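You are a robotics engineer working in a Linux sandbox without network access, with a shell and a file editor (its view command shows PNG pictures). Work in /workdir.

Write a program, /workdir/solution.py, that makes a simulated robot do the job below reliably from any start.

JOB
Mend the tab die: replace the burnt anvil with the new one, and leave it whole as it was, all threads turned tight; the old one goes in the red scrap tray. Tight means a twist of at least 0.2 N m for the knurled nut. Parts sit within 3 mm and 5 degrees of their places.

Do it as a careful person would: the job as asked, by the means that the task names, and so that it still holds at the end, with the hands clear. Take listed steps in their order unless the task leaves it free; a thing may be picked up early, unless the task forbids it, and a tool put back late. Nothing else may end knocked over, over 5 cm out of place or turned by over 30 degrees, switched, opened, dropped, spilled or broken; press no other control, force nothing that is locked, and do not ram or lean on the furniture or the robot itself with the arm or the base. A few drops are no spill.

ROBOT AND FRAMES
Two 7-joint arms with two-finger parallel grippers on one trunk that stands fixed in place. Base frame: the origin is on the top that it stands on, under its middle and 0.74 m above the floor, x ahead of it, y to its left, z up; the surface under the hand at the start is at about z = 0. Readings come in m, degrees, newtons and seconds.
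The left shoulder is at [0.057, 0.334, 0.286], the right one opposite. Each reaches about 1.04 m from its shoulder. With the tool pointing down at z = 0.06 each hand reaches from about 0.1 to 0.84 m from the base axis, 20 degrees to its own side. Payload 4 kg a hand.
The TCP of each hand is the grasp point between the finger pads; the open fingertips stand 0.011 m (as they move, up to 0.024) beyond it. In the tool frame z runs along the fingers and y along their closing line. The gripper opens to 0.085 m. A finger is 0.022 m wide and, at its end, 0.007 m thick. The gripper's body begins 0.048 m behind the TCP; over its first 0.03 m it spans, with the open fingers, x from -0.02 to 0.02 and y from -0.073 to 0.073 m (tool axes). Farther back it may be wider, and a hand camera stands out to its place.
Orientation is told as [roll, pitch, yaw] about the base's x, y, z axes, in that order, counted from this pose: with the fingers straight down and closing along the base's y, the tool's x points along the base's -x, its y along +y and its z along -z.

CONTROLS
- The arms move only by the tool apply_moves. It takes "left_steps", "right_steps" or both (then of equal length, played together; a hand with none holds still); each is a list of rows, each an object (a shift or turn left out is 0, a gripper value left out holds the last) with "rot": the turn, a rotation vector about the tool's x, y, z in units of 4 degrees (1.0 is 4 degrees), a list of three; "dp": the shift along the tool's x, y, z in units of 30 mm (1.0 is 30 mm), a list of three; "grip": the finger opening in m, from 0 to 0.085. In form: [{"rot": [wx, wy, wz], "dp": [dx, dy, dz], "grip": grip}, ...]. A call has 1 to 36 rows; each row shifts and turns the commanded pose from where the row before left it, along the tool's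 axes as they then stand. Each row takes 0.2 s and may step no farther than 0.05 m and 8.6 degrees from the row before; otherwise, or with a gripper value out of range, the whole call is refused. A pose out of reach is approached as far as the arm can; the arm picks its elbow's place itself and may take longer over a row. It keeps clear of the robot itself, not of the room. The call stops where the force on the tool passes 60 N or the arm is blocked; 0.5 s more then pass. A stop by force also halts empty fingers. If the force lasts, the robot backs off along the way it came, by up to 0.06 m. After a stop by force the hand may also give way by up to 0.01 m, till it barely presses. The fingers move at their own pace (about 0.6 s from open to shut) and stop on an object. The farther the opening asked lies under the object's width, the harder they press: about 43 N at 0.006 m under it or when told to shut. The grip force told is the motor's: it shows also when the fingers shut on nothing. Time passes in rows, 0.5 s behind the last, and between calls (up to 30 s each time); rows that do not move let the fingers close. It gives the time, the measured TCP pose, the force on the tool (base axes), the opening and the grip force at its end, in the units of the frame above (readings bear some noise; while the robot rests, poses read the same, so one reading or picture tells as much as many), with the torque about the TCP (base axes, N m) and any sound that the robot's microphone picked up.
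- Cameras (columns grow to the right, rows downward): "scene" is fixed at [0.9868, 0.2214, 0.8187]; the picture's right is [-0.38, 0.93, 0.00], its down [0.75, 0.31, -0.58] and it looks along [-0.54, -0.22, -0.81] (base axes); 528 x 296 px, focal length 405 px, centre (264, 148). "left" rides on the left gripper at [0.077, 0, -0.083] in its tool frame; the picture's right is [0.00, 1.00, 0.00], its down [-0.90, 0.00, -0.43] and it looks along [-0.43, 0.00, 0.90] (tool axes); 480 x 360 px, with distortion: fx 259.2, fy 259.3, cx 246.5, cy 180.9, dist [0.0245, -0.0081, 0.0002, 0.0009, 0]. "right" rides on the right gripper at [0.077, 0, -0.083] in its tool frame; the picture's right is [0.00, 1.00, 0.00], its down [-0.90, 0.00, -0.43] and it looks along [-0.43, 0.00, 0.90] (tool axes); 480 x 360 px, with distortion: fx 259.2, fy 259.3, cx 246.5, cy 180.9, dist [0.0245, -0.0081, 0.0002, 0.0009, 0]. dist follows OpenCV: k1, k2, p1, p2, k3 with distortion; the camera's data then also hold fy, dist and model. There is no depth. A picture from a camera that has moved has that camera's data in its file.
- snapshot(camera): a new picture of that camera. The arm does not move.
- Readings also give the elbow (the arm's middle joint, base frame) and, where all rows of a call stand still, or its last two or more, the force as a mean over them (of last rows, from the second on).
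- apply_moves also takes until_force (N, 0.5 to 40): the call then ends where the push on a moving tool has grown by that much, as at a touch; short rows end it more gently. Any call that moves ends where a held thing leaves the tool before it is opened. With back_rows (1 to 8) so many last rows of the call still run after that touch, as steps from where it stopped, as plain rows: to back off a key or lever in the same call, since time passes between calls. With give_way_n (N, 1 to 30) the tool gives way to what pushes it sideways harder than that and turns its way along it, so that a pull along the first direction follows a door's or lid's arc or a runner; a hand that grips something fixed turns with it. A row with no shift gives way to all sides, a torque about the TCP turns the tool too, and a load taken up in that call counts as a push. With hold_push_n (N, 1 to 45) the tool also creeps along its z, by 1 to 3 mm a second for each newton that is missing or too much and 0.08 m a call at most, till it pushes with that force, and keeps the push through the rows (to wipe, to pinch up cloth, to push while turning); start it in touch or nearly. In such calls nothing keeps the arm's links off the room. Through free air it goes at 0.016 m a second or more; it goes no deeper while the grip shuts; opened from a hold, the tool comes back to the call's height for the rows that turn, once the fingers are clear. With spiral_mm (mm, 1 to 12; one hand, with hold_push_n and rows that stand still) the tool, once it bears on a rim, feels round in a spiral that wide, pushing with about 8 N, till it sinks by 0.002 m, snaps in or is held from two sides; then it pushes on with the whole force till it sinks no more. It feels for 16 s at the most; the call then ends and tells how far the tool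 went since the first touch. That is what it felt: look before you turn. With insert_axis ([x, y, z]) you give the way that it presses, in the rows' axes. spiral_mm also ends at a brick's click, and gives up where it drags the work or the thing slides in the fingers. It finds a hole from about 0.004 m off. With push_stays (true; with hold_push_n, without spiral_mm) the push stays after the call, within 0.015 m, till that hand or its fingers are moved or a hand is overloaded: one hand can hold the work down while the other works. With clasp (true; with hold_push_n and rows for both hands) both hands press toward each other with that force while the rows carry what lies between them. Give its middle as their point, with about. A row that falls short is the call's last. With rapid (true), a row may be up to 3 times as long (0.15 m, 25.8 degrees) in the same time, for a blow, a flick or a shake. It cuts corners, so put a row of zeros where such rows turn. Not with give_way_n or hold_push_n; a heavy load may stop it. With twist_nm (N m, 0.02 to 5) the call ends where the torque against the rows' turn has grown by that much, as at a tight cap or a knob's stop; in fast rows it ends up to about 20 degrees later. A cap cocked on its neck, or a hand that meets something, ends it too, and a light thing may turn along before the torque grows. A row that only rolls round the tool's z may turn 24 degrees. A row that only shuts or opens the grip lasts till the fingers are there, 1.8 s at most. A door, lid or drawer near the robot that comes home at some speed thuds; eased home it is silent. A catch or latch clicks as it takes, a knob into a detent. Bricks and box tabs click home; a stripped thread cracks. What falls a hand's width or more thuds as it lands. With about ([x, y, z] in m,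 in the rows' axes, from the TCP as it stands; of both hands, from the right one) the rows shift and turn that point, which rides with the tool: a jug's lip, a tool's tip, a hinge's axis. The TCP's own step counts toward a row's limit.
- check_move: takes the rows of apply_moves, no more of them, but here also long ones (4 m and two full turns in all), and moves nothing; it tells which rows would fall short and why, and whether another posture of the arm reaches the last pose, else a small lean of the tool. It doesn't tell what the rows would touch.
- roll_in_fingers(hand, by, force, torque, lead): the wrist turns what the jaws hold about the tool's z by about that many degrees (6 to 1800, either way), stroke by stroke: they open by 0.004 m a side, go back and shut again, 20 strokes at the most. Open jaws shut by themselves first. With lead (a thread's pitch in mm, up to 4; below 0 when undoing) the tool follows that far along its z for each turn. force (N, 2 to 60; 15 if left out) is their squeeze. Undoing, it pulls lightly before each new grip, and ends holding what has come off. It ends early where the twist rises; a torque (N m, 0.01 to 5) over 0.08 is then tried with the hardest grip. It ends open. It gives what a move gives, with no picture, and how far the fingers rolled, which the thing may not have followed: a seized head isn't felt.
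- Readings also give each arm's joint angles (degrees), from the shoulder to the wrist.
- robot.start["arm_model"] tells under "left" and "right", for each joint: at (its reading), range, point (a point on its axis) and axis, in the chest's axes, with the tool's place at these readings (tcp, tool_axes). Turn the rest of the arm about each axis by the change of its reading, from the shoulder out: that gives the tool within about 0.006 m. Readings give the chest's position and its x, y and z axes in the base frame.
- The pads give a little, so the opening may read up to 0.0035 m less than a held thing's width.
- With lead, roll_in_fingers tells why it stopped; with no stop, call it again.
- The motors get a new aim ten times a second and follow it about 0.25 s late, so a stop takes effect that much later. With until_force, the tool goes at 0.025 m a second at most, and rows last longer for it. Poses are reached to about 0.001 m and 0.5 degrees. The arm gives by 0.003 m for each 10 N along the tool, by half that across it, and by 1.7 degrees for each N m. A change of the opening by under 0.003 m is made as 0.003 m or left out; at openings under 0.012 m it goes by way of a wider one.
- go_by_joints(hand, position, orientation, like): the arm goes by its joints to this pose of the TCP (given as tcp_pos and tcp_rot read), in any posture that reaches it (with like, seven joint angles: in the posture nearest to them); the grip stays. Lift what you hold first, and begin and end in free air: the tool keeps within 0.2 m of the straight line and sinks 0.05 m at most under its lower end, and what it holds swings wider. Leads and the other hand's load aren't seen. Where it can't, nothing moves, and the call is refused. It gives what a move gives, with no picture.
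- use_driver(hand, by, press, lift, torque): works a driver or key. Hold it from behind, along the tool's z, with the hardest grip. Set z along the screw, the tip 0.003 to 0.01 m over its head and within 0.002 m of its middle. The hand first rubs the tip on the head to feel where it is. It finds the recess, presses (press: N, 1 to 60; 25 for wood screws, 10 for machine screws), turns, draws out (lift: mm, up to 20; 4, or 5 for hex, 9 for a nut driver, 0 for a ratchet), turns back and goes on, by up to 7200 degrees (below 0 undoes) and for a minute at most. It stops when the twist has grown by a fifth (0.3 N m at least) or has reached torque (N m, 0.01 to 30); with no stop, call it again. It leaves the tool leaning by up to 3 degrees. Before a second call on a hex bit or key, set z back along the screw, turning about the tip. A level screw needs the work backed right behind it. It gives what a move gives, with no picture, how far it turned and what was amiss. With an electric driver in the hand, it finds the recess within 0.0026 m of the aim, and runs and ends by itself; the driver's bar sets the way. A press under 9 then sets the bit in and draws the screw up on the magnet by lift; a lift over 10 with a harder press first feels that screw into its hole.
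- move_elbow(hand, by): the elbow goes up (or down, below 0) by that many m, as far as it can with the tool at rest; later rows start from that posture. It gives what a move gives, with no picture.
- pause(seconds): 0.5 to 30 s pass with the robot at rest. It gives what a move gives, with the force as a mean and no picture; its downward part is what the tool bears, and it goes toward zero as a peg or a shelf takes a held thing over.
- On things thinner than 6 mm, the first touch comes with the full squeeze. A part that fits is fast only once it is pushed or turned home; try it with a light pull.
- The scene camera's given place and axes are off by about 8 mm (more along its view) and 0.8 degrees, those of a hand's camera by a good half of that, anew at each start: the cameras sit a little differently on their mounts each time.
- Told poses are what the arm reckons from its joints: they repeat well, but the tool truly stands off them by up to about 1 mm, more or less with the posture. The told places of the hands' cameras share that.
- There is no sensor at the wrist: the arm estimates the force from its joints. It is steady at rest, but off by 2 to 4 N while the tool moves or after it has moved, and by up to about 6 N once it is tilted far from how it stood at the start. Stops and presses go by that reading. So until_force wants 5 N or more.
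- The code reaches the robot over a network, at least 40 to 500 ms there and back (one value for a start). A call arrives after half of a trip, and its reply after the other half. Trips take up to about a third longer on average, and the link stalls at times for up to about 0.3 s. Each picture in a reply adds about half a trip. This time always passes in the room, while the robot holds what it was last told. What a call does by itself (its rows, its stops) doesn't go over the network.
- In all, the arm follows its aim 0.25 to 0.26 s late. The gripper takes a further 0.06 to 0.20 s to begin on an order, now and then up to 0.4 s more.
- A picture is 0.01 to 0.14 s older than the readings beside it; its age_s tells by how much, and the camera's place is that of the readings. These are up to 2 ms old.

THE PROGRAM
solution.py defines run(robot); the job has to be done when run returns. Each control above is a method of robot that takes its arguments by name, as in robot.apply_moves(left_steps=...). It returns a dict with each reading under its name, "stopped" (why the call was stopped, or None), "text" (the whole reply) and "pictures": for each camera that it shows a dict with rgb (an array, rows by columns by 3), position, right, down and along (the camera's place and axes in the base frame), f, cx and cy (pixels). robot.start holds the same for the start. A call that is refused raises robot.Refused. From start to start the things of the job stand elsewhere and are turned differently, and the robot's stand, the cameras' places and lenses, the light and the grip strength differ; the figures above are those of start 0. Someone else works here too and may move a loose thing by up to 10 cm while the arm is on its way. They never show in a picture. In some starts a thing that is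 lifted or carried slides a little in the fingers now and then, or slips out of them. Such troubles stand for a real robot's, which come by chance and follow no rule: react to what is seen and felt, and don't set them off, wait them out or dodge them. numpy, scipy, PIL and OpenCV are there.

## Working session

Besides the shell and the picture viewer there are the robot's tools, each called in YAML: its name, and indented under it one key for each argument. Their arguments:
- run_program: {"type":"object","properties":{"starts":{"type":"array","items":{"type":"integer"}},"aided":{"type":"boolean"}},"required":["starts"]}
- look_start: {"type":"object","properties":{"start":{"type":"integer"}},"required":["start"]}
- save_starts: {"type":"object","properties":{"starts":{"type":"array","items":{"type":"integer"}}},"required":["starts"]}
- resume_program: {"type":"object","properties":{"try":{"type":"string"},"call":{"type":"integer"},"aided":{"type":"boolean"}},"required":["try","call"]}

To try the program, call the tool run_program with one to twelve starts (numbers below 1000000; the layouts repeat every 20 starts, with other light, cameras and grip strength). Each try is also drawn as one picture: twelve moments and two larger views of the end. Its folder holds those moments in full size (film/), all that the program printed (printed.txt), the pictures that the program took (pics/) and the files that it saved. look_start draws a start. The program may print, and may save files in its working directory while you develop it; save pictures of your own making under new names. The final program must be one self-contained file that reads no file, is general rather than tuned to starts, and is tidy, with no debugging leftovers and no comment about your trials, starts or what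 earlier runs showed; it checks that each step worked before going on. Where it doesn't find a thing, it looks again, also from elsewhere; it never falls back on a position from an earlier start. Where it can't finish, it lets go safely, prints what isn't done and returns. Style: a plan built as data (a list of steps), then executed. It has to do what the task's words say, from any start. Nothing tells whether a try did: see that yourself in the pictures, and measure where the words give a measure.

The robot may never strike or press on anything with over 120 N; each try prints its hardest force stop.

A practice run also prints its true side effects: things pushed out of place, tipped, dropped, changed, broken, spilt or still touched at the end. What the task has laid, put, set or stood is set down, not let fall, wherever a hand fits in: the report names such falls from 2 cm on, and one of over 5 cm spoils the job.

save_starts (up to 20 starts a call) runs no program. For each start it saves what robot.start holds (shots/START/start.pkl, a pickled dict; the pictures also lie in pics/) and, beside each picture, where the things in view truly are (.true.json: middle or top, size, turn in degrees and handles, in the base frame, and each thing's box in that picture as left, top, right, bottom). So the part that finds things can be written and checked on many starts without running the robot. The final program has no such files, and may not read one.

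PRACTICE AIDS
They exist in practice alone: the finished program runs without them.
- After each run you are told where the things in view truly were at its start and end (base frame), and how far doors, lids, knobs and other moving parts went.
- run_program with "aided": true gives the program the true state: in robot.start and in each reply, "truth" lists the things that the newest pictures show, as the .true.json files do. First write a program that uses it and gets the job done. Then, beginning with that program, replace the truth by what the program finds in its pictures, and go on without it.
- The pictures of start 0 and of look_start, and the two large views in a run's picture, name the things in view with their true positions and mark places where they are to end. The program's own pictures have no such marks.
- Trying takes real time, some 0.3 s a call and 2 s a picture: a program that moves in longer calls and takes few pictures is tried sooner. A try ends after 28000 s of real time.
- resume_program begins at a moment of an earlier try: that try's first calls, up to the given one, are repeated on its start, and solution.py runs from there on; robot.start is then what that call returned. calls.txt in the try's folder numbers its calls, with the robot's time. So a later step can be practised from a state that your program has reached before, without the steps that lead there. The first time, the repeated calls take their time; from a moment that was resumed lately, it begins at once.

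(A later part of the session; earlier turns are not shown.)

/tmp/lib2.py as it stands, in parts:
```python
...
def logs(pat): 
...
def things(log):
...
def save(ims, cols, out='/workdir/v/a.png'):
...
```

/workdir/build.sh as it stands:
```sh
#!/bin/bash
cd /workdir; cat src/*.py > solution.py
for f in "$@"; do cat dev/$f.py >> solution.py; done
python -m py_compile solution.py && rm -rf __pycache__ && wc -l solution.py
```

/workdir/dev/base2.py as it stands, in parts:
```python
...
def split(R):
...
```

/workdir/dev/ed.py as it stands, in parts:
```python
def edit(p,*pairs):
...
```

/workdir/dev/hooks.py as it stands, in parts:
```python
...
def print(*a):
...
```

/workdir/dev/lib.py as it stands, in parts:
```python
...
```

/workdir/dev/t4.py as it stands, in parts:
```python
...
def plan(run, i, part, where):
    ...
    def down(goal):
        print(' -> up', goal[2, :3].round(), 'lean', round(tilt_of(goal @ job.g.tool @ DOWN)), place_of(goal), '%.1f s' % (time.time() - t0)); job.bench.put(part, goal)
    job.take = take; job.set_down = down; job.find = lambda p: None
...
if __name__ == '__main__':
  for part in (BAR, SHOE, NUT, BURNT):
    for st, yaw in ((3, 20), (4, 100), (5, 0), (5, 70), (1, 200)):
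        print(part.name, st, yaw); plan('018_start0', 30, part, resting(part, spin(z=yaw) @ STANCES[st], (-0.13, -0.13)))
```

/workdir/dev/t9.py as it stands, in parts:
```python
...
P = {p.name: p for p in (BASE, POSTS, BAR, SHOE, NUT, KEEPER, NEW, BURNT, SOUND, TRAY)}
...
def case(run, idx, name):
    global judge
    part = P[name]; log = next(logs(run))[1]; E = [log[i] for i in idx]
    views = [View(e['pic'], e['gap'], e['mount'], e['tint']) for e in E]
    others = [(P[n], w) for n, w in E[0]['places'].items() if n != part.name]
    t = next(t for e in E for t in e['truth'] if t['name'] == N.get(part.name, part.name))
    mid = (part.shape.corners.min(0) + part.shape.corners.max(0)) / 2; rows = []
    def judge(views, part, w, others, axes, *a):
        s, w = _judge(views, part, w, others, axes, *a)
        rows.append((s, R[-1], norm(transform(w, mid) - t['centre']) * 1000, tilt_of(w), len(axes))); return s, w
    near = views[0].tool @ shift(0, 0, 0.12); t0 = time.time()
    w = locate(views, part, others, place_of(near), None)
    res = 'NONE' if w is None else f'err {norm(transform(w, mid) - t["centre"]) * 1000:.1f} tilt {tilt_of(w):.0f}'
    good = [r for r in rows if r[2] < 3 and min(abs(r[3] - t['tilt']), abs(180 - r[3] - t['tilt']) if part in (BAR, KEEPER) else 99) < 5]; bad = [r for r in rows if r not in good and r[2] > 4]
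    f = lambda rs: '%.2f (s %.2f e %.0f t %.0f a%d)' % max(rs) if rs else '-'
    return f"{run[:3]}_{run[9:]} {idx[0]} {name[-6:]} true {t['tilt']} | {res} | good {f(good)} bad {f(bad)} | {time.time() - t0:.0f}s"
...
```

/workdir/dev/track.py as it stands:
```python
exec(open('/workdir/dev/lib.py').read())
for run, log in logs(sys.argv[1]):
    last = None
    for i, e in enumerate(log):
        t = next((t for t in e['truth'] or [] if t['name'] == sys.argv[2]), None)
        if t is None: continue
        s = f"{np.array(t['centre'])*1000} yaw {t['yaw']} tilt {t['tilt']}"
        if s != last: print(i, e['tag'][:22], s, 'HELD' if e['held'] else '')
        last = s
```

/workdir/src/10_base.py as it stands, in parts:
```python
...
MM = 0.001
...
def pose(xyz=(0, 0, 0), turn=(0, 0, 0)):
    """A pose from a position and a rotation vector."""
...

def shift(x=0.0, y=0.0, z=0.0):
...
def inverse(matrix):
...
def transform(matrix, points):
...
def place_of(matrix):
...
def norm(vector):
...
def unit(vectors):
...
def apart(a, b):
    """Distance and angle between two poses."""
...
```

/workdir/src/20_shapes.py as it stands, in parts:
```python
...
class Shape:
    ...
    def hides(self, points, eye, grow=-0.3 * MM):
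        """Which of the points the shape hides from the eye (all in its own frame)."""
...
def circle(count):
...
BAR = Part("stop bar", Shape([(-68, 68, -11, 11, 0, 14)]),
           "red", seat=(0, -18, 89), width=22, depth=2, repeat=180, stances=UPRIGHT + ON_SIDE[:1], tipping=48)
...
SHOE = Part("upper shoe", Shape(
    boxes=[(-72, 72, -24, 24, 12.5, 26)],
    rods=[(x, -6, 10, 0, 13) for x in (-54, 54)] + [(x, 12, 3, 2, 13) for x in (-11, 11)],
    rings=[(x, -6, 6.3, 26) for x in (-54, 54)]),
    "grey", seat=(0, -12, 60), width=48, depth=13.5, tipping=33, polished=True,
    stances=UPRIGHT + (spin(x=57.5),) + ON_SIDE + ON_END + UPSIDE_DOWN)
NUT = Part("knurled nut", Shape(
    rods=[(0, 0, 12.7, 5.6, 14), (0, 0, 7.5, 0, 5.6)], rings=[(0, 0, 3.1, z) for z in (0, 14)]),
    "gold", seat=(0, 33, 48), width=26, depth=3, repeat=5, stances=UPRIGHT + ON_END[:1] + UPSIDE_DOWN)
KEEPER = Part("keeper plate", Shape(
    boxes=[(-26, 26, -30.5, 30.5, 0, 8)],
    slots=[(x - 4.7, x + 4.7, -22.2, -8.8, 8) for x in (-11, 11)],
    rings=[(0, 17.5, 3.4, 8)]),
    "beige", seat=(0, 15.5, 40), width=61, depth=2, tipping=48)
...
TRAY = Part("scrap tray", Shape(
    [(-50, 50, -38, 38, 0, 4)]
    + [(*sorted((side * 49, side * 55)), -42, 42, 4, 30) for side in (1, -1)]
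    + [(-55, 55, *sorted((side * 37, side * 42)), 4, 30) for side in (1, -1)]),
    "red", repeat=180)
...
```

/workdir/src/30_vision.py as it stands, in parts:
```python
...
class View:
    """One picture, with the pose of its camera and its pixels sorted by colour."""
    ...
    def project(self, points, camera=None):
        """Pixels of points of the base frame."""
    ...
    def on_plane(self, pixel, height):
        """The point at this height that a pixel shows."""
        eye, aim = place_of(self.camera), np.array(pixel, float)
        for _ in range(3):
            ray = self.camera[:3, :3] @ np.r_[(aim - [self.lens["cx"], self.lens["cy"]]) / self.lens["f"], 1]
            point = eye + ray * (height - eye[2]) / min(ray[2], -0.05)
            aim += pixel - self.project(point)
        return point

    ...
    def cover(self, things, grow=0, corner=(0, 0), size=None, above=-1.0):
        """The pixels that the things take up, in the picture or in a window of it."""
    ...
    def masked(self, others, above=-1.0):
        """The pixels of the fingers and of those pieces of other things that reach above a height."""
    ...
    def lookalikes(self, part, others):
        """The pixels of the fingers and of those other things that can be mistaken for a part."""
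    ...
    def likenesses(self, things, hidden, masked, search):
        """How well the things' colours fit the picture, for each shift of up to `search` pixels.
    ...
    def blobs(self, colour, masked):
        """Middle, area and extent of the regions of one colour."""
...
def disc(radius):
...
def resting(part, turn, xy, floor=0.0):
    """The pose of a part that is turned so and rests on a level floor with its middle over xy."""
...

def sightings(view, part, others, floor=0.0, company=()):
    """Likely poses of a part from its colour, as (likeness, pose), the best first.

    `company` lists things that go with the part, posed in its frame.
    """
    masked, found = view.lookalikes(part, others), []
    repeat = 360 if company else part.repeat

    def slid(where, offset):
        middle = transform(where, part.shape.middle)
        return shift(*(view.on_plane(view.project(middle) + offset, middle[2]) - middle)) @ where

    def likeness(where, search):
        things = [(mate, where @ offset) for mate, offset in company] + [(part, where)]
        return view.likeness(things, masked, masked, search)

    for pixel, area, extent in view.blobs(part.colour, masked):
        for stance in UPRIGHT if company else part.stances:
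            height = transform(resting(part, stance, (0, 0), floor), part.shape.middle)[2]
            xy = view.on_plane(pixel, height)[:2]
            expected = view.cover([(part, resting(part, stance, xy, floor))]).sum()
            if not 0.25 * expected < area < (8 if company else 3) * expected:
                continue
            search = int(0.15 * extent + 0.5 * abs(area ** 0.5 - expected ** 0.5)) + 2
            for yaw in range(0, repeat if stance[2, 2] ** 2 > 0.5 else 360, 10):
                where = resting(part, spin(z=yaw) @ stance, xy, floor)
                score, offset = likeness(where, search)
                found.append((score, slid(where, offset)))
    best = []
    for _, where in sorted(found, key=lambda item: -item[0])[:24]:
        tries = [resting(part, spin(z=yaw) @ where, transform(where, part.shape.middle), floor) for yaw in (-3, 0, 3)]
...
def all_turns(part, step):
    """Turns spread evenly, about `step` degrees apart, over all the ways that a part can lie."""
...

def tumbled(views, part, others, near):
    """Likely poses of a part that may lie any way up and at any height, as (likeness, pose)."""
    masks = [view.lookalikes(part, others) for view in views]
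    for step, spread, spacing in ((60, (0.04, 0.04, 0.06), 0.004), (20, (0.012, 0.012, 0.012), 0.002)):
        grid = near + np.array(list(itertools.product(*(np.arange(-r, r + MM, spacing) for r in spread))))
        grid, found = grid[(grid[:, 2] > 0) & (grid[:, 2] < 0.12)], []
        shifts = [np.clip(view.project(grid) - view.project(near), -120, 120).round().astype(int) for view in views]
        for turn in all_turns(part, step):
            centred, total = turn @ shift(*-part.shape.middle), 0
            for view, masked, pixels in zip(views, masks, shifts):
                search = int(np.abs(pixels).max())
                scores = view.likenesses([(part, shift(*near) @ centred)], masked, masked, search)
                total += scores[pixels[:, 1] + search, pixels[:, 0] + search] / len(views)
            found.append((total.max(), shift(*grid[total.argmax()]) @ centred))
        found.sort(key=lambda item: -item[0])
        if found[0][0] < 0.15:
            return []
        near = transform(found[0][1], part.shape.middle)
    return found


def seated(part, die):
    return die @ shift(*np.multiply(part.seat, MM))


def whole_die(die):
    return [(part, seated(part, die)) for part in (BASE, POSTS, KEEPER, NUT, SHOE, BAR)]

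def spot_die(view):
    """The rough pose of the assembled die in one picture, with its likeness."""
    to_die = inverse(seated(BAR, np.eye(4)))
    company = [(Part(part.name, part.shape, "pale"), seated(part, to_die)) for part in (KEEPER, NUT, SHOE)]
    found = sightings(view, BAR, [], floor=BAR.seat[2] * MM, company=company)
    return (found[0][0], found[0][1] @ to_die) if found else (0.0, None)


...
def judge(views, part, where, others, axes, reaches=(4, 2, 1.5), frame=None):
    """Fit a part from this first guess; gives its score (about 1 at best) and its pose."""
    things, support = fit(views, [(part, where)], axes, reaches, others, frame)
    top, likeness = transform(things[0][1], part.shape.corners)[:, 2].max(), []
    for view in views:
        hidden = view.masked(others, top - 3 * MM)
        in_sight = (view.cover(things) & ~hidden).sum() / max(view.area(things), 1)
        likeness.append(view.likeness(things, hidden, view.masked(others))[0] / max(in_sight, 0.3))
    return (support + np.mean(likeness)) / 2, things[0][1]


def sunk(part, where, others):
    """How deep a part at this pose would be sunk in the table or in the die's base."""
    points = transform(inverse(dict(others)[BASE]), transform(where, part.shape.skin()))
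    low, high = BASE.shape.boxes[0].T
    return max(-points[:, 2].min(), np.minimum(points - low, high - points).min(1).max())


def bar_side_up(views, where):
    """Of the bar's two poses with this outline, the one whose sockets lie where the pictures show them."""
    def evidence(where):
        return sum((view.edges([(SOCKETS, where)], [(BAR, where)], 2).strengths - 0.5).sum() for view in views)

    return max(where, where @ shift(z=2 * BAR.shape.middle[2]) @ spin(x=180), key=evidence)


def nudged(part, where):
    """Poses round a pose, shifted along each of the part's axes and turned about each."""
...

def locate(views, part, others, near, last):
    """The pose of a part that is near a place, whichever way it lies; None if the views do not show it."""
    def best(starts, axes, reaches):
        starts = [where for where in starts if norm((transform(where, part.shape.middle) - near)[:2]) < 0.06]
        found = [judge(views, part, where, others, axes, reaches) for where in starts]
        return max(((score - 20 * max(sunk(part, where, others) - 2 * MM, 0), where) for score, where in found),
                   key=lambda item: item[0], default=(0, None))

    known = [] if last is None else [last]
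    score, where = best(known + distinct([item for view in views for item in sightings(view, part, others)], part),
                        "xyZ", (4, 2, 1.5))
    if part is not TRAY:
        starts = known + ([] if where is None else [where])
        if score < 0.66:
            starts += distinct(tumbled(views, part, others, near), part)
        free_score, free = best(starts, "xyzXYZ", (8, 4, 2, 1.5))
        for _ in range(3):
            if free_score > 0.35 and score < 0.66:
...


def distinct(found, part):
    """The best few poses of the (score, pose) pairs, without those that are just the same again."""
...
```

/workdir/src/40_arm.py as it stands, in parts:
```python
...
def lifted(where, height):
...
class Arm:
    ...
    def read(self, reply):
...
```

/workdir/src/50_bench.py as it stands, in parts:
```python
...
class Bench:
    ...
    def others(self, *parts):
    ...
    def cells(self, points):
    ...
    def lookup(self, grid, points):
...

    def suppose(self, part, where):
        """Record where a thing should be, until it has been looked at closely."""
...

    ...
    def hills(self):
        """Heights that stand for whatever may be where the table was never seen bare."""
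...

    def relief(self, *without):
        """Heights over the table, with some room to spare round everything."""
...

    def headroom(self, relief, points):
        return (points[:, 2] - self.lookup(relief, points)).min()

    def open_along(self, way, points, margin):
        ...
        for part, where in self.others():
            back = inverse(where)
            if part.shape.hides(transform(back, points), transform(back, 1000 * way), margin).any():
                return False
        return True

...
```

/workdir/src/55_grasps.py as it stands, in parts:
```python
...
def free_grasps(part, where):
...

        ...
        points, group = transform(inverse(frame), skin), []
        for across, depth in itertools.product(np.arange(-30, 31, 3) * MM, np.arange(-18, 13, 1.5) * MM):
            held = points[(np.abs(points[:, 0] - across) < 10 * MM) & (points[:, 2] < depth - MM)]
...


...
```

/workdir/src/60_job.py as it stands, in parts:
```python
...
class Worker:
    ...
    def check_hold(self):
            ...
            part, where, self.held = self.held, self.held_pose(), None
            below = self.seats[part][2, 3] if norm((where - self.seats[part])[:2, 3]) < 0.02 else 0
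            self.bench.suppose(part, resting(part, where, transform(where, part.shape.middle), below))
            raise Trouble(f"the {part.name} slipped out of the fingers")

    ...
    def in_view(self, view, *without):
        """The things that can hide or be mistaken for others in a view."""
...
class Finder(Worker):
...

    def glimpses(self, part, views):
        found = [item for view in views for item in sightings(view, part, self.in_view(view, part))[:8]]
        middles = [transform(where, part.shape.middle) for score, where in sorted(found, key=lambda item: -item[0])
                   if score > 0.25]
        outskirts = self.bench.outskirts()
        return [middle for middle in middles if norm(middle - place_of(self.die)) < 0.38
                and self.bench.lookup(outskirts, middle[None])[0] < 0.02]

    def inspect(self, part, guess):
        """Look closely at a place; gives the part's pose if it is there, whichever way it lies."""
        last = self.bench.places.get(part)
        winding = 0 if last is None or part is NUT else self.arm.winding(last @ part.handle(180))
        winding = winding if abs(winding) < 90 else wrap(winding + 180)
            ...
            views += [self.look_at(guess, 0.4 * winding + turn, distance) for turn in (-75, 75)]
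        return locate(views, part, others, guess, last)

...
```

View /workdir/v/a.png

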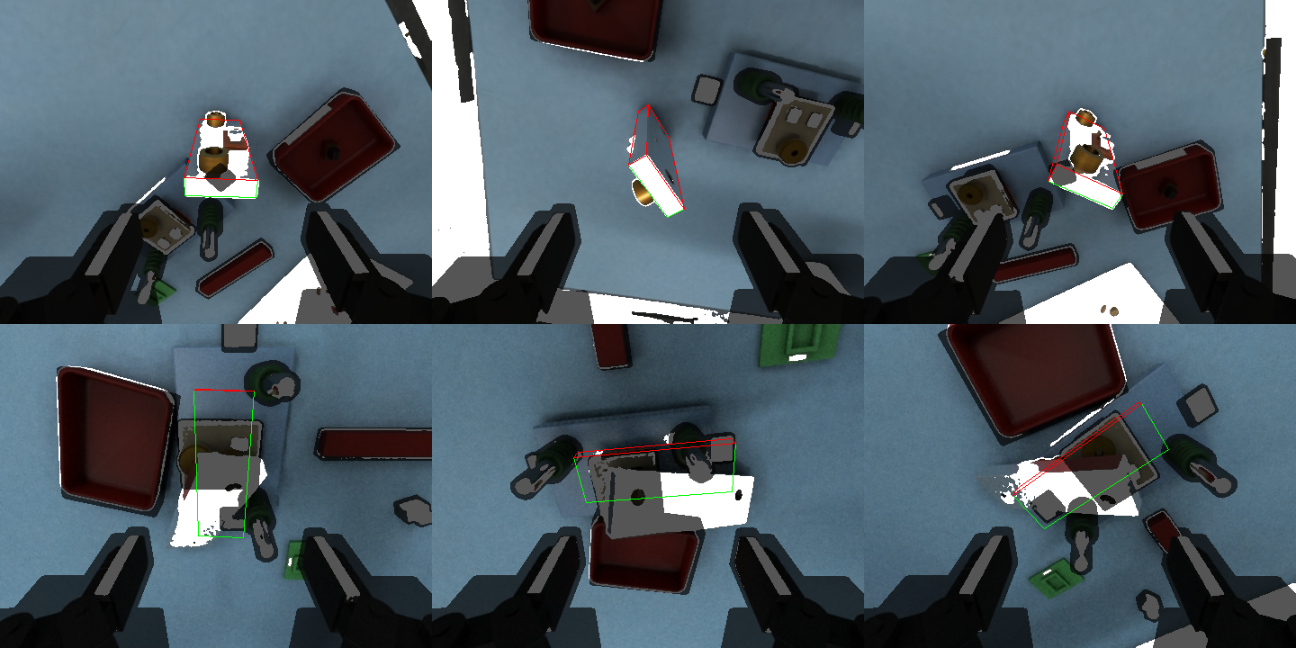

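```bash
cd /workdir && export OMP_NUM_THREADS=1 OPENBLAS_NUM_THREADS=1 && cat > /tmp/e4.py <<'E'
exec(open('/workdir/dev/ed.py').read())
edit('src/30_vision.py',
(('''def tumbled(''', '''def seated('''), '''def tumbled(views, part, others, near):
    """Likely poses of a part that may lie any way up and at any height, as (likeness, pose).

    The shoe is larger than all that looks like it, so it is also looked for in front of such things.
    """
    masks = [view.lookalikes(part, others) for view in views]
    hidden = [view.masked([]) for view in views] if part is SHOE else masks
    for step, spread, spacing in ((30, 0.048, 0.004), (20, 0.016, 0.002)):
        grid = near + np.array(list(itertools.product(np.arange(-spread, spread + MM, spacing), repeat=3)))
        grid, found = grid[(grid[:, 2] > 0) & (grid[:, 2] < 0.12)], []
        shifts = [np.clip(view.project(grid) - view.project(near), -120, 120).round().astype(int) for view in views]
        for turn in all_turns(part, step):
            centred, total = turn @ shift(*-part.shape.middle), 0
            for view, inside, around, pixels in zip(views, hidden, masks, shifts):
                search = int(np.abs(pixels).max())
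                scores = view.likenesses([(part, shift(*near) @ centred)], inside, around, search)
                total += scores[pixels[:, 1] + search, pixels[:, 0] + search] / len(views)
            total[grid[:, 2] + transform(centred, part.shape.corners)[:, 2].min() < -0.008] = -1
            found.append((total.max(), shift(*grid[total.argmax()]) @ centred))
        score, best = max(found, key=lambda item: item[0])
        if score < 0.15:
            return []
        near = transform(best, part.shape.middle)
    return found


'''),
(('''def sunk(''', '''def bar_side_up('''), '''def sunk(part, where, others):
    """How deep a part at this pose would be sunk in the table or in the body of another thing."""
    skin = transform(where, part.shape.skin())
    depths = [-skin[:, 2].min()]
    for other, place in others:
        points = transform(inverse(place), skin)
        depths += [np.minimum(points - box[:, 0], box[:, 1] - points).min(1).max() for box in other.shape.boxes[:1]]
    return max(depths)


'''),
('score - 20 * max(', 'score - 40 * max('),
)
edit('src/50_bench.py', ('''    def suppose(self''', '''    def let_fall(self, part, where):
        """Record where a part should be that fell straight down from this pose."""
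        self.suppose(part, lifted(where, -self.headroom(self.heights(part), transform(where, part.shape.skin()))))

    def suppose(self'''),
(('''    def relief(self''', '''    def headroom('''), '''    def heights(self, *without):
        """The heights of the known things over the table."""
        heights = np.zeros(self.bare.shape, np.float32)
        for part, where in self.others(*without):
            for solid in part.shape.solids:
                corners, top = transform(where, solid), np.zeros_like(heights)
                cv2.fillConvexPoly(top, cv2.convexHull(self.cells(corners)), corners[:, 2].max())
                heights = np.maximum(heights, top)
        return heights

    def relief(self, *without):
        """The heights that the hand has to clear, with some room to spare round everything."""
        return np.maximum(cv2.dilate(self.heights(*without), disc(2)), self.hills())

'''))
edit('src/60_job.py',
('''            below = self.seats[part][2, 3] if norm((where - self.seats[part])[:2, 3]) < 0.02 else 0
            self.bench.suppose(part, resting(part, where, transform(where, part.shape.middle), below))
''', '''            if norm((where - self.seats[part])[:2, 3]) < 0.004:
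                self.bench.suppose(part, lifted(where, (self.seats[part] - where)[2, 3]))
            else:
                self.bench.let_fall(part, where)
'''))
E
python /tmp/e4.py && ./build.sh hooks && timeout 560 python dev/t9.py
```

```text
1741 solution.py
017_0 53  anvil true 55 | err 1.0 tilt 59 | good 0.80 (s 0.73 e 1 t 59 a6) bad 0.78 (s 0.64 e 37 t 169 a6) | 11s
017_1 43  anvil true 48 | err 1.7 tilt 47 | good 0.81 (s 0.76 e 2 t 47 a6) bad 0.75 (s 0.59 e 40 t 155 a6) | 11s
017_3 33  anvil true 52 | err 1.7 tilt 55 | good 0.72 (s 0.61 e 2 t 55 a6) bad 0.67 (s 0.57 e 8 t 138 a6) | 10s
017_4 7  anvil true 90 | err 1.1 tilt 90 | good 0.77 (s 0.70 e 1 t 89 a6) bad 0.54 (s 0.40 e 9 t 0 a3) | 3s
018_0 28  anvil true 17 | err 0.7 tilt 16 | good 0.73 (s 0.73 e 1 t 16 a6) bad 0.71 (s 0.61 e 5 t 162 a6) | 10s
018_1 53  plate true 180 | err 0.9 tilt 179 | good 0.93 (s 0.88 e 1 t 179 a6) bad 0.75 (s 0.59 e 36 t 84 a6) | 22s
018_3 46  plate true 180 | NONE | good - bad 0.74 (s 0.56 e 36 t 82 a6) | 21s
018_3 57 ed nut true 180 | err 1.3 tilt 179 | good 0.76 (s 0.71 e 1 t 179 a6) bad 0.77 (s 0.73 e 6 t 9 a6) | 7s
018_3 67 ed nut true 90 | err 1.0 tilt 90 | good 0.70 (s 0.74 e 1 t 90 a6) bad 0.46 (s 0.43 e 4 t 90 a3) | 1s
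018_4 7  anvil true 90 | err 1.2 tilt 90 | good 0.73 (s 0.66 e 1 t 90 a6) bad 0.52 (s 0.36 e 9 t 0 a3) | 3s
018_10 7  anvil true 90 | err 1.2 tilt 90 | good 0.75 (s 0.72 e 1 t 94 a6) bad 0.55 (s 0.44 e 5 t 180 a3) | 2s
023_8 61 r shoe true 173 | err 1.4 tilt 174 | good 0.61 (s 0.55 e 1 t 174 a6) bad 0.47 (s 0.42 e 6 t 172 a6) | 71s
023_8 66 r shoe true 180 | err 1.1 tilt 180 | good 0.61 (s 0.56 e 1 t 179 a6) bad 0.45 (s 0.39 e 7 t 179 a6) | 71s
023_8 71 r shoe true 90 | NONE | good - bad 0.38 (s 0.24 e 48 t 43 a6) | 69s
023_13 13 op bar true 58 | err 1.3 tilt 59 | good 0.88 (s 0.81 e 1 t 121 a6) bad 0.74 (s 0.66 e 5 t 121 a6) | 23s
023_14 53 ed nut true 90 | err 0.9 tilt 90 | good 0.68 (s 0.70 e 1 t 91 a6) bad 0.47 (s 0.56 e 5 t 90 a3) | 1s
023_15 34  anvil true 90 | err 0.4 tilt 90 | good 0.75 (s 0.74 e 0 t 90 a6) bad 0.51 (s 0.40 e 5 t 0 a3) | 2s
023_15 39  anvil true 90 | err 0.7 tilt 90 | good 0.75 (s 0.74 e 1 t 91 a6) bad 0.49 (s 0.35 e 5 t 0 a3) | 2s
023_15 72 r shoe true 58 | err 0.6 tilt 58 | good 0.76 (s 0.80 e 1 t 58 a6) bad 0.31 (s 0.17 e 12 t 58 a3) | 15s
023_16 16 r shoe true 58 | err 0.7 tilt 58 | good 0.67 (s 0.72 e 1 t 58 a6) bad 0.45 (s 0.35 e 7 t 58 a6) | 60s
023_17 16 r shoe true 33 | err 0.4 tilt 33 | good 0.81 (s 0.75 e 0 t 33 a6) bad 0.63 (s 0.40 e 6 t 34 a6) | 54s
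023_18 30  anvil true 90 | err 0.7 tilt 90 | good 0.68 (s 0.68 e 1 t 90 a3) bad 0.46 (s 0.31 e 5 t 0 a3) | 2s
```

```bash
cd /workdir && export OMP_NUM_THREADS=1 OPENBLAS_NUM_THREADS=1 && cat > /tmp/e5.py <<'E'
exec(open('/workdir/dev/ed.py').read())
edit('src/30_vision.py',
(('''def locate(''', '''        for _ in range(3):
            if free_score'''), '''def locate(views, part, others, near, likely):
    """The pose of a part that is near a place, whichever way it lies; None if the views do not show it.

    `likely` lists poses that are worth a try.
    """
    def close(where):
        return norm((transform(where, part.shape.middle) - near)[:2]) < 0.06

    def best(starts, axes, reaches):
        found = [judge(views, part, where, others, axes, reaches) for where in filter(close, starts)]
        return max(((score - 40 * max(sunk(part, where, others) - 2 * MM, 0), where) for score, where in found),
                   key=lambda item: item[0], default=(0, None))

    seen = [item for view in views for item in sightings(view, part, others) if close(item[1])]
    score, where = best(likely + distinct(seen, part), "xyZ", (4, 2, 1.5))
    if part is not TRAY:
        starts = likely + ([] if where is None else [where])
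        if score < 0.66:
            starts += distinct(tumbled(views, part, others, near), part)
        free_score, free = best(starts, "xyzXYZ", (8, 4, 2, 1.5))
'''),
('''        for _ in range(3):
            if free_score > 0.35 and score < 0.66:
                free_score, free = max((free_score, free), best(nudged(part, free), "xyzXYZ", (6, 3, 1.5)),
                                       key=lambda item: item[0])
''', '''        while score < 0.66 and free_score > 0.3:
            better, nearby = best(nudged(part, free), "xyzXYZ", (6, 3, 1.5))
            if better < free_score + 0.01:
                break
            free_score, free = better, nearby
'''),
('max(in_sight, 0.3))', 'max(in_sight, 0.4))'),
)
edit('src/60_job.py', ('return locate(views, part, others, guess, last)', '''likely = [where for where in (last, self.seats.get(part)) if where is not None]
        return locate(views, part, others, guess, likely)'''))
edit('dev/t9.py', ('place_of(near), None)', 'place_of(near), [seated(part, E[0]["places"]["die base"])] if part in (BAR, SHOE, NUT, KEEPER) else [])'))
E
python /tmp/e5.py && ./build.sh hooks && timeout 560 python dev/t9.py
```

```text
1747 solution.py
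017_0 53  anvil true 55 | err 1.2 tilt 60 | good 0.80 (s 0.73 e 1 t 59 a6) bad 0.78 (s 0.64 e 37 t 169 a6) | 8s
017_1 43  anvil true 48 | err 1.7 tilt 47 | good 0.80 (s 0.76 e 2 t 47 a6) bad 0.75 (s 0.59 e 40 t 155 a6) | 7s
017_3 33  anvil true 52 | err 1.8 tilt 56 | good 0.71 (s 0.61 e 2 t 55 a6) bad 0.67 (s 0.57 e 8 t 138 a6) | 6s
017_4 7  anvil true 90 | err 1.1 tilt 90 | good 0.77 (s 0.70 e 1 t 89 a6) bad 0.54 (s 0.40 e 9 t 0 a3) | 2s
018_0 28  anvil true 17 | err 0.8 tilt 16 | good 0.73 (s 0.70 e 1 t 16 a6) bad 0.71 (s 0.61 e 5 t 162 a6) | 7s
018_1 53  plate true 180 | err 0.8 tilt 0 | good 0.92 (s 0.86 e 1 t 1 a6) bad 0.42 (s 0.84 e 44 t 0 a3) | 2s
018_3 46  plate true 180 | err 0.5 tilt 0 | good 0.92 (s 0.87 e 0 t 0 a6) bad 0.36 (s 0.71 e 48 t 0 a3) | 1s
018_3 57 ed nut true 180 | err 1.3 tilt 179 | good 0.76 (s 0.71 e 1 t 179 a6) bad 0.77 (s 0.73 e 6 t 8 a6) | 4s
018_3 67 ed nut true 90 | err 1.0 tilt 90 | good 0.70 (s 0.74 e 1 t 90 a6) bad 0.46 (s 0.43 e 4 t 90 a3) | 1s
018_4 7  anvil true 90 | err 1.2 tilt 90 | good 0.73 (s 0.66 e 1 t 90 a6) bad 0.52 (s 0.36 e 9 t 0 a3) | 2s
018_10 7  anvil true 90 | err 1.2 tilt 90 | good 0.75 (s 0.72 e 1 t 94 a6) bad 0.55 (s 0.44 e 5 t 180 a3) | 2s
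023_8 61 r shoe true 173 | err 1.4 tilt 173 | good 0.61 (s 0.55 e 1 t 174 a6) bad 0.47 (s 0.42 e 6 t 172 a6) | 64s
023_8 66 r shoe true 180 | err 1.1 tilt 180 | good 0.61 (s 0.56 e 1 t 179 a6) bad 0.45 (s 0.39 e 7 t 179 a6) | 65s
023_8 71 r shoe true 90 | NONE | good - bad 0.38 (s 0.24 e 48 t 43 a6) | 63s
023_13 13 op bar true 58 | err 1.3 tilt 59 | good 0.88 (s 0.81 e 1 t 121 a6) bad 0.74 (s 0.66 e 5 t 121 a6) | 19s
023_14 53 ed nut true 90 | err 0.9 tilt 90 | good 0.68 (s 0.70 e 1 t 91 a6) bad 0.47 (s 0.56 e 5 t 90 a3) | 1s
023_15 34  anvil true 90 | err 0.4 tilt 90 | good 0.75 (s 0.74 e 0 t 90 a6) bad 0.51 (s 0.40 e 5 t 0 a3) | 2s
023_15 39  anvil true 90 | err 0.7 tilt 90 | good 0.75 (s 0.74 e 1 t 91 a6) bad 0.49 (s 0.35 e 5 t 0 a3) | 2s
023_15 72 r shoe true 58 | err 0.6 tilt 58 | good 0.76 (s 0.80 e 1 t 58 a6) bad 0.35 (s 0.25 e 15 t 90 a3) | 15s
023_16 16 r shoe true 58 | err 0.7 tilt 58 | good 0.67 (s 0.72 e 1 t 58 a6) bad 0.45 (s 0.35 e 7 t 58 a6) | 60s
023_17 16 r shoe true 33 | err 0.4 tilt 33 | good 0.81 (s 0.75 e 0 t 33 a6) bad 0.63 (s 0.40 e 6 t 34 a6) | 59s
023_18 30  anvil true 90 | err 0.7 tilt 90 | good 0.68 (s 0.68 e 1 t 90 a3) bad 0.46 (s 0.31 e 5 t 0 a3) | 3s
```

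```bash
cd /workdir && export OMP_NUM_THREADS=1 OPENBLAS_NUM_THREADS=1 && cat > /tmp/t11.py <<'E'
exec(open('/workdir/dev/t9.py').read().split("if __name__")[0])
log = next(logs('023_start8'))[1]; E = log[71:74]; part = SHOE
views = [View(e['pic'], e['gap'], e['mount'], e['tint']) for e in E]
others = [(P[n], w) for n, w in E[0]['places'].items() if n != part.name]
true = E[0]['places'][part.name]; m = transform(true, part.shape.middle)
print(true[:3,:3], sunk(part, true, others))
for v in views:
    S = [it for it in sightings(v, part, others) if norm((transform(it[1], part.shape.middle) - m)[:2]) < 0.06]
    print([(round(s,2), w[2,:3].round(1), round(norm(transform(w, part.shape.middle)-m)*1000), round(apart(w,true)[1])) for s, w in S[:4]])
    print([(b[0].round(), b[1]) for b in v.blobs('grey', v.lookalikes(part, others)) if b[1] > 100], v.project(m), v.cover([(part,true)]).sum())
E
python /tmp/t11.py
```

```text
[[ 0.  1.  0.]
 [-0.  0. -1.]
 [-1.  0.  0.]] -0.0
[]
[(array([472.,  15.]), np.int32(536)), (array([455.,  45.]), np.int32(283)), (array([240., 150.]), np.int32(855)), (array([250., 201.]), np.int32(2192)), (array([168., 211.]), np.int32(113)), (array([315., 330.]), np.int32(2932))] [245.29 162.53] 6042
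[]
[(array([ 25., 174.]), np.int32(13425)), (array([221., 160.]), np.int32(104)), (array([249., 206.]), np.int32(1766)), (array([234., 345.]), np.int32(3047))] [247.38 162.81] 4769
[]
[(array([468., 137.]), np.int32(6402)), (array([246., 149.]), np.int32(979)), (array([129., 177.]), np.int32(254)), (array([256., 209.]), np.int32(1478)), (array([264., 335.]), np.int32(6500))] [246.75 162.54] 5715
```

```bash
cd /workdir && export OMP_NUM_THREADS=1 OPENBLAS_NUM_THREADS=1 && cat > /tmp/e6.py <<'E'
exec(open('/workdir/dev/ed.py').read())
edit('src/30_vision.py',
('''def sightings(view, part, others, floor=0.0, company=()):
    """Likely poses of a part from its colour, as (likeness, pose), the best first.
''', '''def sightings(view, part, others, possible, floor=0.0, company=()):
    """Likely poses of a part from its colour, as (likeness, pose), the best first, at `possible` places.
'''),
('''            height = transform(resting(part, stance, (0, 0), floor), part.shape.middle)[2]
            xy = view.on_plane(pixel, height)[:2]
            expected = view.cover([(part, resting(part, stance, xy, floor))]).sum()
            if not 0.25 * expected < area < (8 if company else 3) * expected:
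''', '''            height = np.ptp(transform(stance, part.shape.corners)[:, 2]) * (0.8 if part.polished else 0.5)
            xy = view.on_plane(pixel, floor + height)[:2]
            expected = view.cover([(part, resting(part, stance, xy, floor))]).sum()
            if not possible(xy) or not (0.12 if part.polished else 0.25) < area / (expected + 1) < (8 if company else 3):
'''),
('sightings(view, BAR, [], floor=', 'sightings(view, BAR, [], lambda xy: norm(xy) < 1.2, floor='),
('''    def close(where):
        return norm((transform(where, part.shape.middle) - near)[:2]) < 0.06

    def best(starts, axes, reaches):
        found = [judge(views, part, where, others, axes, reaches) for where in filter(close, starts)]
''', '''    def close(place):
        return norm(place[:2] - near[:2]) < 0.06

    def best(starts, axes, reaches):
        found = [judge(views, part, where, others, axes, reaches)
                 for where in starts if close(transform(where, part.shape.middle))]
'''),
('sightings(view, part, others) if close(item[1])]', 'sightings(view, part, others, close)]'),
)
edit('src/60_job.py', (('    def glimpses(', '    def inspect('), '''    def glimpses(self, part, views):
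        """Places within the die's surroundings where the views show something like the part."""
        outskirts = self.bench.outskirts()

        def possible(xy):
            return norm(xy - self.die[:2, 3]) < 0.38 and self.bench.lookup(outskirts, xy[None])[0] < 0.02

        found = [item for view in views for item in sightings(view, part, self.in_view(view, part), possible)[:12]]
        return [transform(where, part.shape.middle) for score, where in sorted(found, key=lambda item: -item[0])
                if score > 0.25]

'''))
E
python /tmp/e6.py && ./build.sh hooks && timeout 560 python dev/t9.py shoe && sed -i 's/for st, yaw in ((3, 20).*/for st, yaw in ((spin(x=57.5) if part is SHOE else spin(x=90), 20), (spin(x=57.5) if part is SHOE else spin(x=90), 200), (spin(x=-90), 100), (spin(x=180), 0), (spin(y=90), 200)):/; s/print(part.name, st, yaw); plan/print(part.name, turn_of(st), yaw); plan/; s/STANCES\[st\]/st/; s/for part in (BAR, SHOE, NUT, BURNT)/for part in (BAR, SHOE)/; s/job.bench.put(part, goal)$/job.bench.put(part, goal if goal[2,2] < 0.6 or goal[2,2] > 0.99 else resting(part, spin(z=yaw_of(goal)), place_of(goal)))/' dev/t4.py && timeout 400 python dev/t4.py
```

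```text
1751 solution.py
023_8 61 r shoe true 173 | err 1.4 tilt 174 | good 0.61 (s 0.55 e 1 t 174 a6) bad 0.68 (s 0.69 e 12 t 7 a6) | 66s
023_8 66 r shoe true 180 | err 1.1 tilt 180 | good 0.61 (s 0.56 e 1 t 179 a6) bad 0.45 (s 0.39 e 7 t 179 a6) | 64s
023_8 71 r shoe true 90 | err 1.2 tilt 90 | good 0.66 (s 0.66 e 1 t 90 a6) bad 0.56 (s 0.50 e 12 t 90 a3) | 64s
023_15 72 r shoe true 58 | err 0.6 tilt 58 | good 0.76 (s 0.80 e 1 t 58 a6) bad 0.35 (s 0.25 e 15 t 90 a3) | 8s
023_16 16 r shoe true 58 | err 0.7 tilt 58 | good 0.67 (s 0.72 e 1 t 58 a6) bad 0.45 (s 0.35 e 7 t 58 a6) | 59s
023_17 16 r shoe true 33 | err 0.4 tilt 33 | good 0.81 (s 0.75 e 0 t 33 a6) bad 0.63 (s 0.40 e 6 t 34 a6) | 58s
stop bar [90.  0.  0.] 20
  take width 14.0 slack 16 lean 18 tips in part [2. 7. 7.] -> up [0. 1. 1.] lean 45 [ 0.34 -0.07  0.01] 3.0 s
  take width 22.0 slack 16 lean 0 tips in part [0. 0. 2.] done
stop bar [90.  0.  0.] 200
  take width 14.0 slack 16 lean 18 tips in part [2. 7. 7.] -> up [0. 1. 1.] lean 45 [ 0.28 -0.01  0.01] 3.0 s
  take width 22.0 slack 16 lean 0 tips in part [-0.  0.  2.] done
stop bar [-90.  -0.  -0.] 100
  take width 14.0 slack 16 lean 18 tips in part [ 2. -7.  7.] -> up [ 0. -1.  1.] lean 45 [ 0.39 -0.19  0.01] 1.4 s
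  take width 22.0 slack 16 lean 0 tips in part [0. 0. 2.] done
stop bar [180.   0.   0.] 0
  take width 22.0 slack 16 lean 30 tips in part [-4. -0.  8.] -> up [1. 0. 0.] lean 60 [ 0.37 -0.03  0.07] 1.9 s
  take width 22.0 slack 16 lean 30 tips in part [-11.  -0.  11.] -> up [0. 0. 1.] lean 60 [ 0.31 -0.05  0.  ] 18.1 s
  take width 22.0 slack 16 lean 0 tips in part [0. 0. 2.] done
stop bar [ 0. 90.  0.] 200
  take width 22.0 slack 16 lean 30 tips in part [11. -0. 11.] -> up [0. 0. 1.] lean 60 [ 0.32 -0.08  0.  ] 9.8 s
  take width 22.0 slack 16 lean 0 tips in part [-0.  0.  2.] done
upper shoe [57.5  0.   0. ] 20
  take width 13.5 slack 16 lean 43 tips in part [ 8. 17. 19.] -> up [0. 1. 1.] lean 62 [0.5  0.16 0.01] 18.9 s
  take width 48.0 slack 16 lean 0 tips in part [-0.  0. 14.] done
upper shoe [57.5  0.   0. ] 200
  take width 13.5 slack 16 lean 43 tips in part [-10.  18.  19.] -> up [0. 1. 1.] lean 62 [ 0.32 -0.1   0.01] 12.4 s
  take width 48.0 slack 16 lean 0 tips in part [ 0.  0. 14.] done
upper shoe [-90.  -0.  -0.] 100
  take width 13.5 slack 16 lean 30 tips in part [  4. -19.  19.] -> up [ 0. -1.  1.] lean 62 [0.44 0.25 0.01] 1.3 s
  take width 48.0 slack 16 lean 0 tips in part [-0.  0. 14.] done
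upper shoe [180.   0.   0.] 0
  take width 48.0 slack 16 lean 30 tips in part [-5.  0. 22.] -> up [1. 0. 0.] lean 60 [0.5  0.15 0.07] 2.9 s
  take width 48.0 slack 16 lean 54 tips in part [-7.  0. 10.] -> up [0. 0. 1.] lean 36 [ 0.34 -0.05  0.  ] 49.3 s
  take width 48.0 slack 16 lean 0 tips in part [-0.  0. 14.] done
upper shoe [ 0. 90.  0.] 200
  take width 48.0 slack 16 lean 36 tips in part [11. -0. 15.] -> up [0. 0. 1.] lean 54 [0.5  0.19 0.  ] 25.4 s
  take width 48.0 slack 16 lean 0 tips in part [-0.  0. 14.] done
```

```bash
cd /workdir && export OMP_NUM_THREADS=1 && cat > /tmp/t12.py <<'E'
exec(open('/workdir/dev/t9.py').read().split("if __name__")[0])
log = next(logs('023_start8'))[1]; E = log[66:69]; part = SHOE
views = [View(e['pic'], e['gap'], e['mount'], e['tint']) for e in E]
others = [(P[n], w) for n, w in E[0]['places'].items() if n != part.name]
true = log[69]['places'][part.name]; s, true = judge(views, part, true, others, 'xyZ'); print(s, R[-1])
ims=[]
for v in views:
    c = v.project(transform(true, [0,0.008,0.008])).astype(int); k=4
    im = cv2.resize(v.lens['rgb'][c[1]-50:c[1]+50, c[0]-50:c[0]+50, ::-1], None, fx=k, fy=k, interpolation=cv2.INTER_CUBIC)
    for p in v.project(transform(true, part.shape.points)): cv2.circle(im, ((p - c + 50.5)*k).astype(int).tolist(), 1, (0,255,0), -1)
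    ims.append(im)
save(ims, 3)
E
python /tmp/t12.py
```

```text
0.5801198511899598 0.5129289884529685
```

View /workdir/v/a.png

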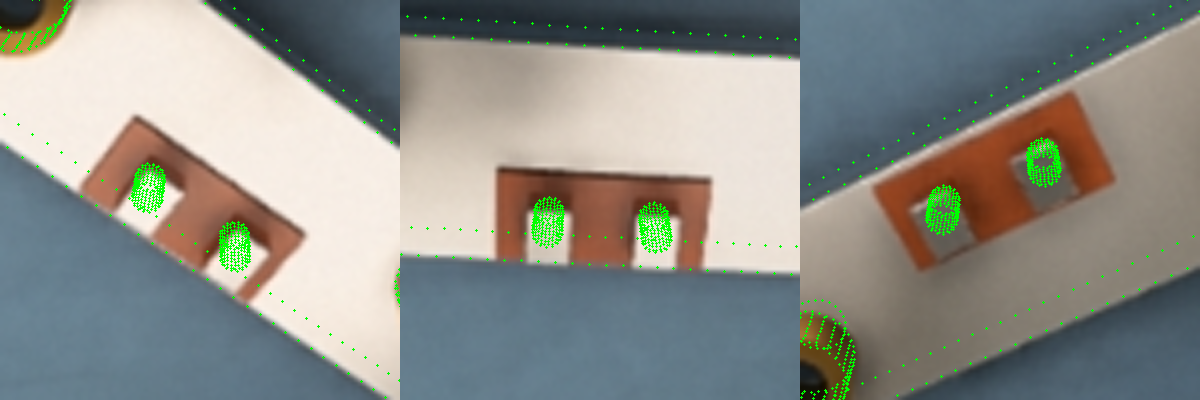

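```bash
cd /workdir && export OMP_NUM_THREADS=1 && cat > /tmp/e7.py <<'E'
exec(open('/workdir/dev/ed.py').read())
edit('src/20_shapes.py',
('''    boxes=[(-72, 72, -24, 24, 12.5, 26)],
    rods=[(x, -6, 10, 0, 13) for x in (-54, 54)] + [(x, 12, 3, 2, 13) for x in (-11, 11)],
''', '''    boxes=[(-72, 72, -24, 24, 12.5, 26), (-22.5, 22.5, 2, 22, 10, 12.5)]
    + [(x - 4.3, x + 4.3, 6, 18, 2, 10) for x in (-11, 11)],
    rods=[(x, -6, 10, 0, 13) for x in (-54, 54)],
'''))
edit('src/50_bench.py',
('''            back = inverse(where)
            if part.shape.hides(transform(back, points), transform(back, 1000 * way), margin).any():
                return False
''', '''            local, direction = transform(inverse(where), points), unit(way @ where[:3, :3])
            radius = np.linalg.norm(part.shape.corners, axis=1).max() + 0.01
            near = local[np.linalg.norm(np.cross(local, direction), axis=1) < radius]
            if part.shape.hides(near, near + direction, margin).any():
                return False
'''))
E
python /tmp/e7.py; python /tmp/t12.py
```

```text
0.6227078039259937 0.5996471442403845
```

View /workdir/v/a.png

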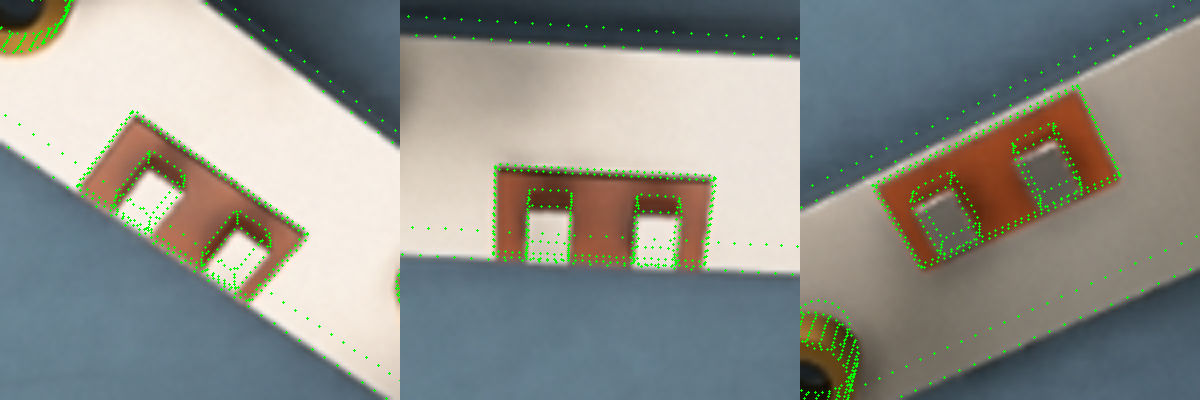

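```bash
cd /workdir && export OMP_NUM_THREADS=1 && sed -i 's/(-22.5, 22.5, 2, 22, 10, 12.5)/(-22, 22, 2, 22, 10, 12.5)/' src/20_shapes.py && sed -i 's/np.arange(-30, 31, 3) \* MM/np.arange(-36, 37, 3) * MM/' src/55_grasps.py && sed -i 's/for part in (BAR, SHOE)/for part in (SHOE,)/' dev/t4.py && timeout 400 python dev/t4.py; cat dev/mkexp.sh; python dev/t8.py '023*' 'upper shoe' | tail -5
```

```text
upper shoe [57.5  0.   0. ] 20
  take width 24.0 slack 16 lean 32 tips in part [ 0. 12. 14.] -> up [0. 1. 1.] lean 57 [0.41 0.25 0.01] 12.0 s
  take width 48.0 slack 16 lean 0 tips in part [-0.  0. 14.] done
upper shoe [57.5  0.   0. ] 200
  take width 34.2 slack 16 lean 18 tips in part [-1.  1. 12.] -> up [0. 1. 1.] lean 30 [0.51 0.19 0.01] 7.5 s
  take width 48.0 slack 16 lean 0 tips in part [-0.  0. 14.] done
upper shoe [-90.  -0.  -0.] 100
  take width 13.5 slack 16 lean 30 tips in part [  6. -16.  19.] -> up [ 0. -1.  1.] lean 62 [0.44 0.25 0.01] 1.4 s
  take width 48.0 slack 16 lean 0 tips in part [-0.  0. 14.] done
upper shoe [180.   0.   0.] 0
  take width 48.0 slack 16 lean 30 tips in part [-5.  0. 22.] -> up [1. 0. 0.] lean 60 [0.5  0.15 0.07] 2.8 s
  take width 48.0 slack 16 lean 54 tips in part [-7.  0. 10.] -> up [0. 0. 1.] lean 36 [ 0.34 -0.05  0.  ] 35.7 s
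  take width 48.0 slack 16 lean 0 tips in part [-0.  0. 14.] done
upper shoe [ 0. 90.  0.] 200
  take width 48.0 slack 16 lean 36 tips in part [11. -0. 15.] -> up [0. 0. 1.] lean 54 [0.5  0.19 0.  ] 14.0 s
  take width 48.0 slack 16 lean 0 tips in part [-0.  0. 14.] done
#!/bin/bash
cd /workdir; cat src/10_base.py src/40_arm.py > solution.py; echo "$2" >> solution.py; cat dev/$1.py >> solution.py
023_start18 116 press the stop bar home 0.45 True
023_start18 117 press the stop bar home 0.46 True
023_start18 118 press the stop bar home 0.45 True
0 71 score [0.73 0.83 0.92] err [-0.53 -0.15] [0.9  0.72]
1 23 score [0.45 0.45 0.59] err [-0.28 -0.13] [0.71 0.43]
```

```bash
cd /workdir && ./build.sh hooks drops d1
```

```text
1782 solution.py
```

run_program:
  starts: [15]
  aided: true

```text
start 15: the program ran to its end; ended at 876 s after 285 calls; force stops 0; side effects: none; picture: runs/024_start15/film.png
truly, at the start (base frame, m): new anvil middle [0.573, -0.071, 0.014], turned -10.0 degrees; keeper plate middle [0.6, 0.041, 0.044], turned -180.0 degrees; upper die shoe middle [0.6, 0.013, 0.073], turned -180.0 degrees; knurled nut middle [0.6, 0.058, 0.055], turned -180.0 degrees; stop bar middle [0.6, 0.007, 0.096], turned 180.0 degrees; red scrap tray top [0.815, -0.03, 0.004], turned -177.0 degrees; anvil holder middle [0.45, -0.065, 0.005], turned 180.0 degrees; die leaflet middle [0.613, -0.325, 0.133], turned -178.0 degrees
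truly, at the end (base frame, m): keeper plate middle [0.6, 0.041, 0.044], turned -180.0 degrees; upper die shoe middle [0.6, 0.013, 0.073], turned -180.0 degrees; knurled nut middle [0.6, 0.058, 0.055], turned -128.0 degrees; stop bar middle [0.6, 0.007, 0.096], turned -180.0 degrees; burnt anvil middle [0.821, -0.03, 0.018], turned 122.0 degrees; red scrap tray top [0.815, -0.03, 0.004], turned -177.0 degrees; anvil holder middle [0.45, -0.065, 0.005], turned 180.0 degrees; scrap tray middle [0.815, -0.03, 0.015], turned -177.0 degrees; die leaflet middle [0.613, -0.325, 0.133], turned -178.0 degrees
take off the upper shoe: the upper shoe slipped out of the fingers
take off the keeper plate: the keeper plate slipped out of the fingers
put back the upper shoe: the upper shoe slipped out of the fingers
The die is mended.
```

```bash
cd /workdir && grep -E 'PRINT|DROP ' runs/024_start15/out.txt | cut -c1-140; python dev/track.py 024_start15 'upper die shoe'; python dev/track.py 024_start15 'keeper plate'; grep -o 'J -\?[0-9]* -\?[0-9]* -\?[0-9]* -\?[0-9]*' runs/024_start15/out.txt | awk '{for(i=2;i<=5;i++){if(NR==1||$i<mn[i])mn[i]=$i; if(NR==1||$i>mx[i])mx[i]=$i}} END{for(i=2;i<=5;i++)print mn[i],mx[i]}'; grep -c go_by runs/024_start15/out.txt
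```

```text
DROP tumble upper shoe [435.2  85.7 105.4] 63
PRINT take off the upper shoe: the upper shoe slipped out of the fingers
PRINT take off the keeper plate: the keeper plate slipped out of the fingers
DROP tumble upper shoe [ 554.8 -125.3   84.3] 78
PRINT put back the upper shoe: the upper shoe slipped out of the fingers
PRINT The die is mended.
0 find the die [600.  13.  73.] yaw -180.0 tilt 0 
17 take off the upper sho [455.  84.  13.] yaw 92.0 tilt 0 
59 put back the upper sho [ 583. -126.   13.] yaw 90.0 tilt 0 
63 put back the upper sho [601.  13. 132.] yaw -180.0 tilt 0 HELD
64 put back the upper sho [600.  13.  73.] yaw -180.0 tilt 0 
0 find the die [600.  41.  44.] yaw -180.0 tilt 0 
22 undo the knurled nut [600.  40.  44.] yaw -180.0 tilt 0 HELD
26 take off the keeper pl [ 541. -129.    4.] yaw 88.0 tilt 0 
46 put back the keeper pl [599.  40.  81.] yaw 180.0 tilt 0 HELD
47 put back the keeper pl [600.  41.  44.] yaw -180.0 tilt 0 
-3 81
-23 115
28 102
-104 142
3
```

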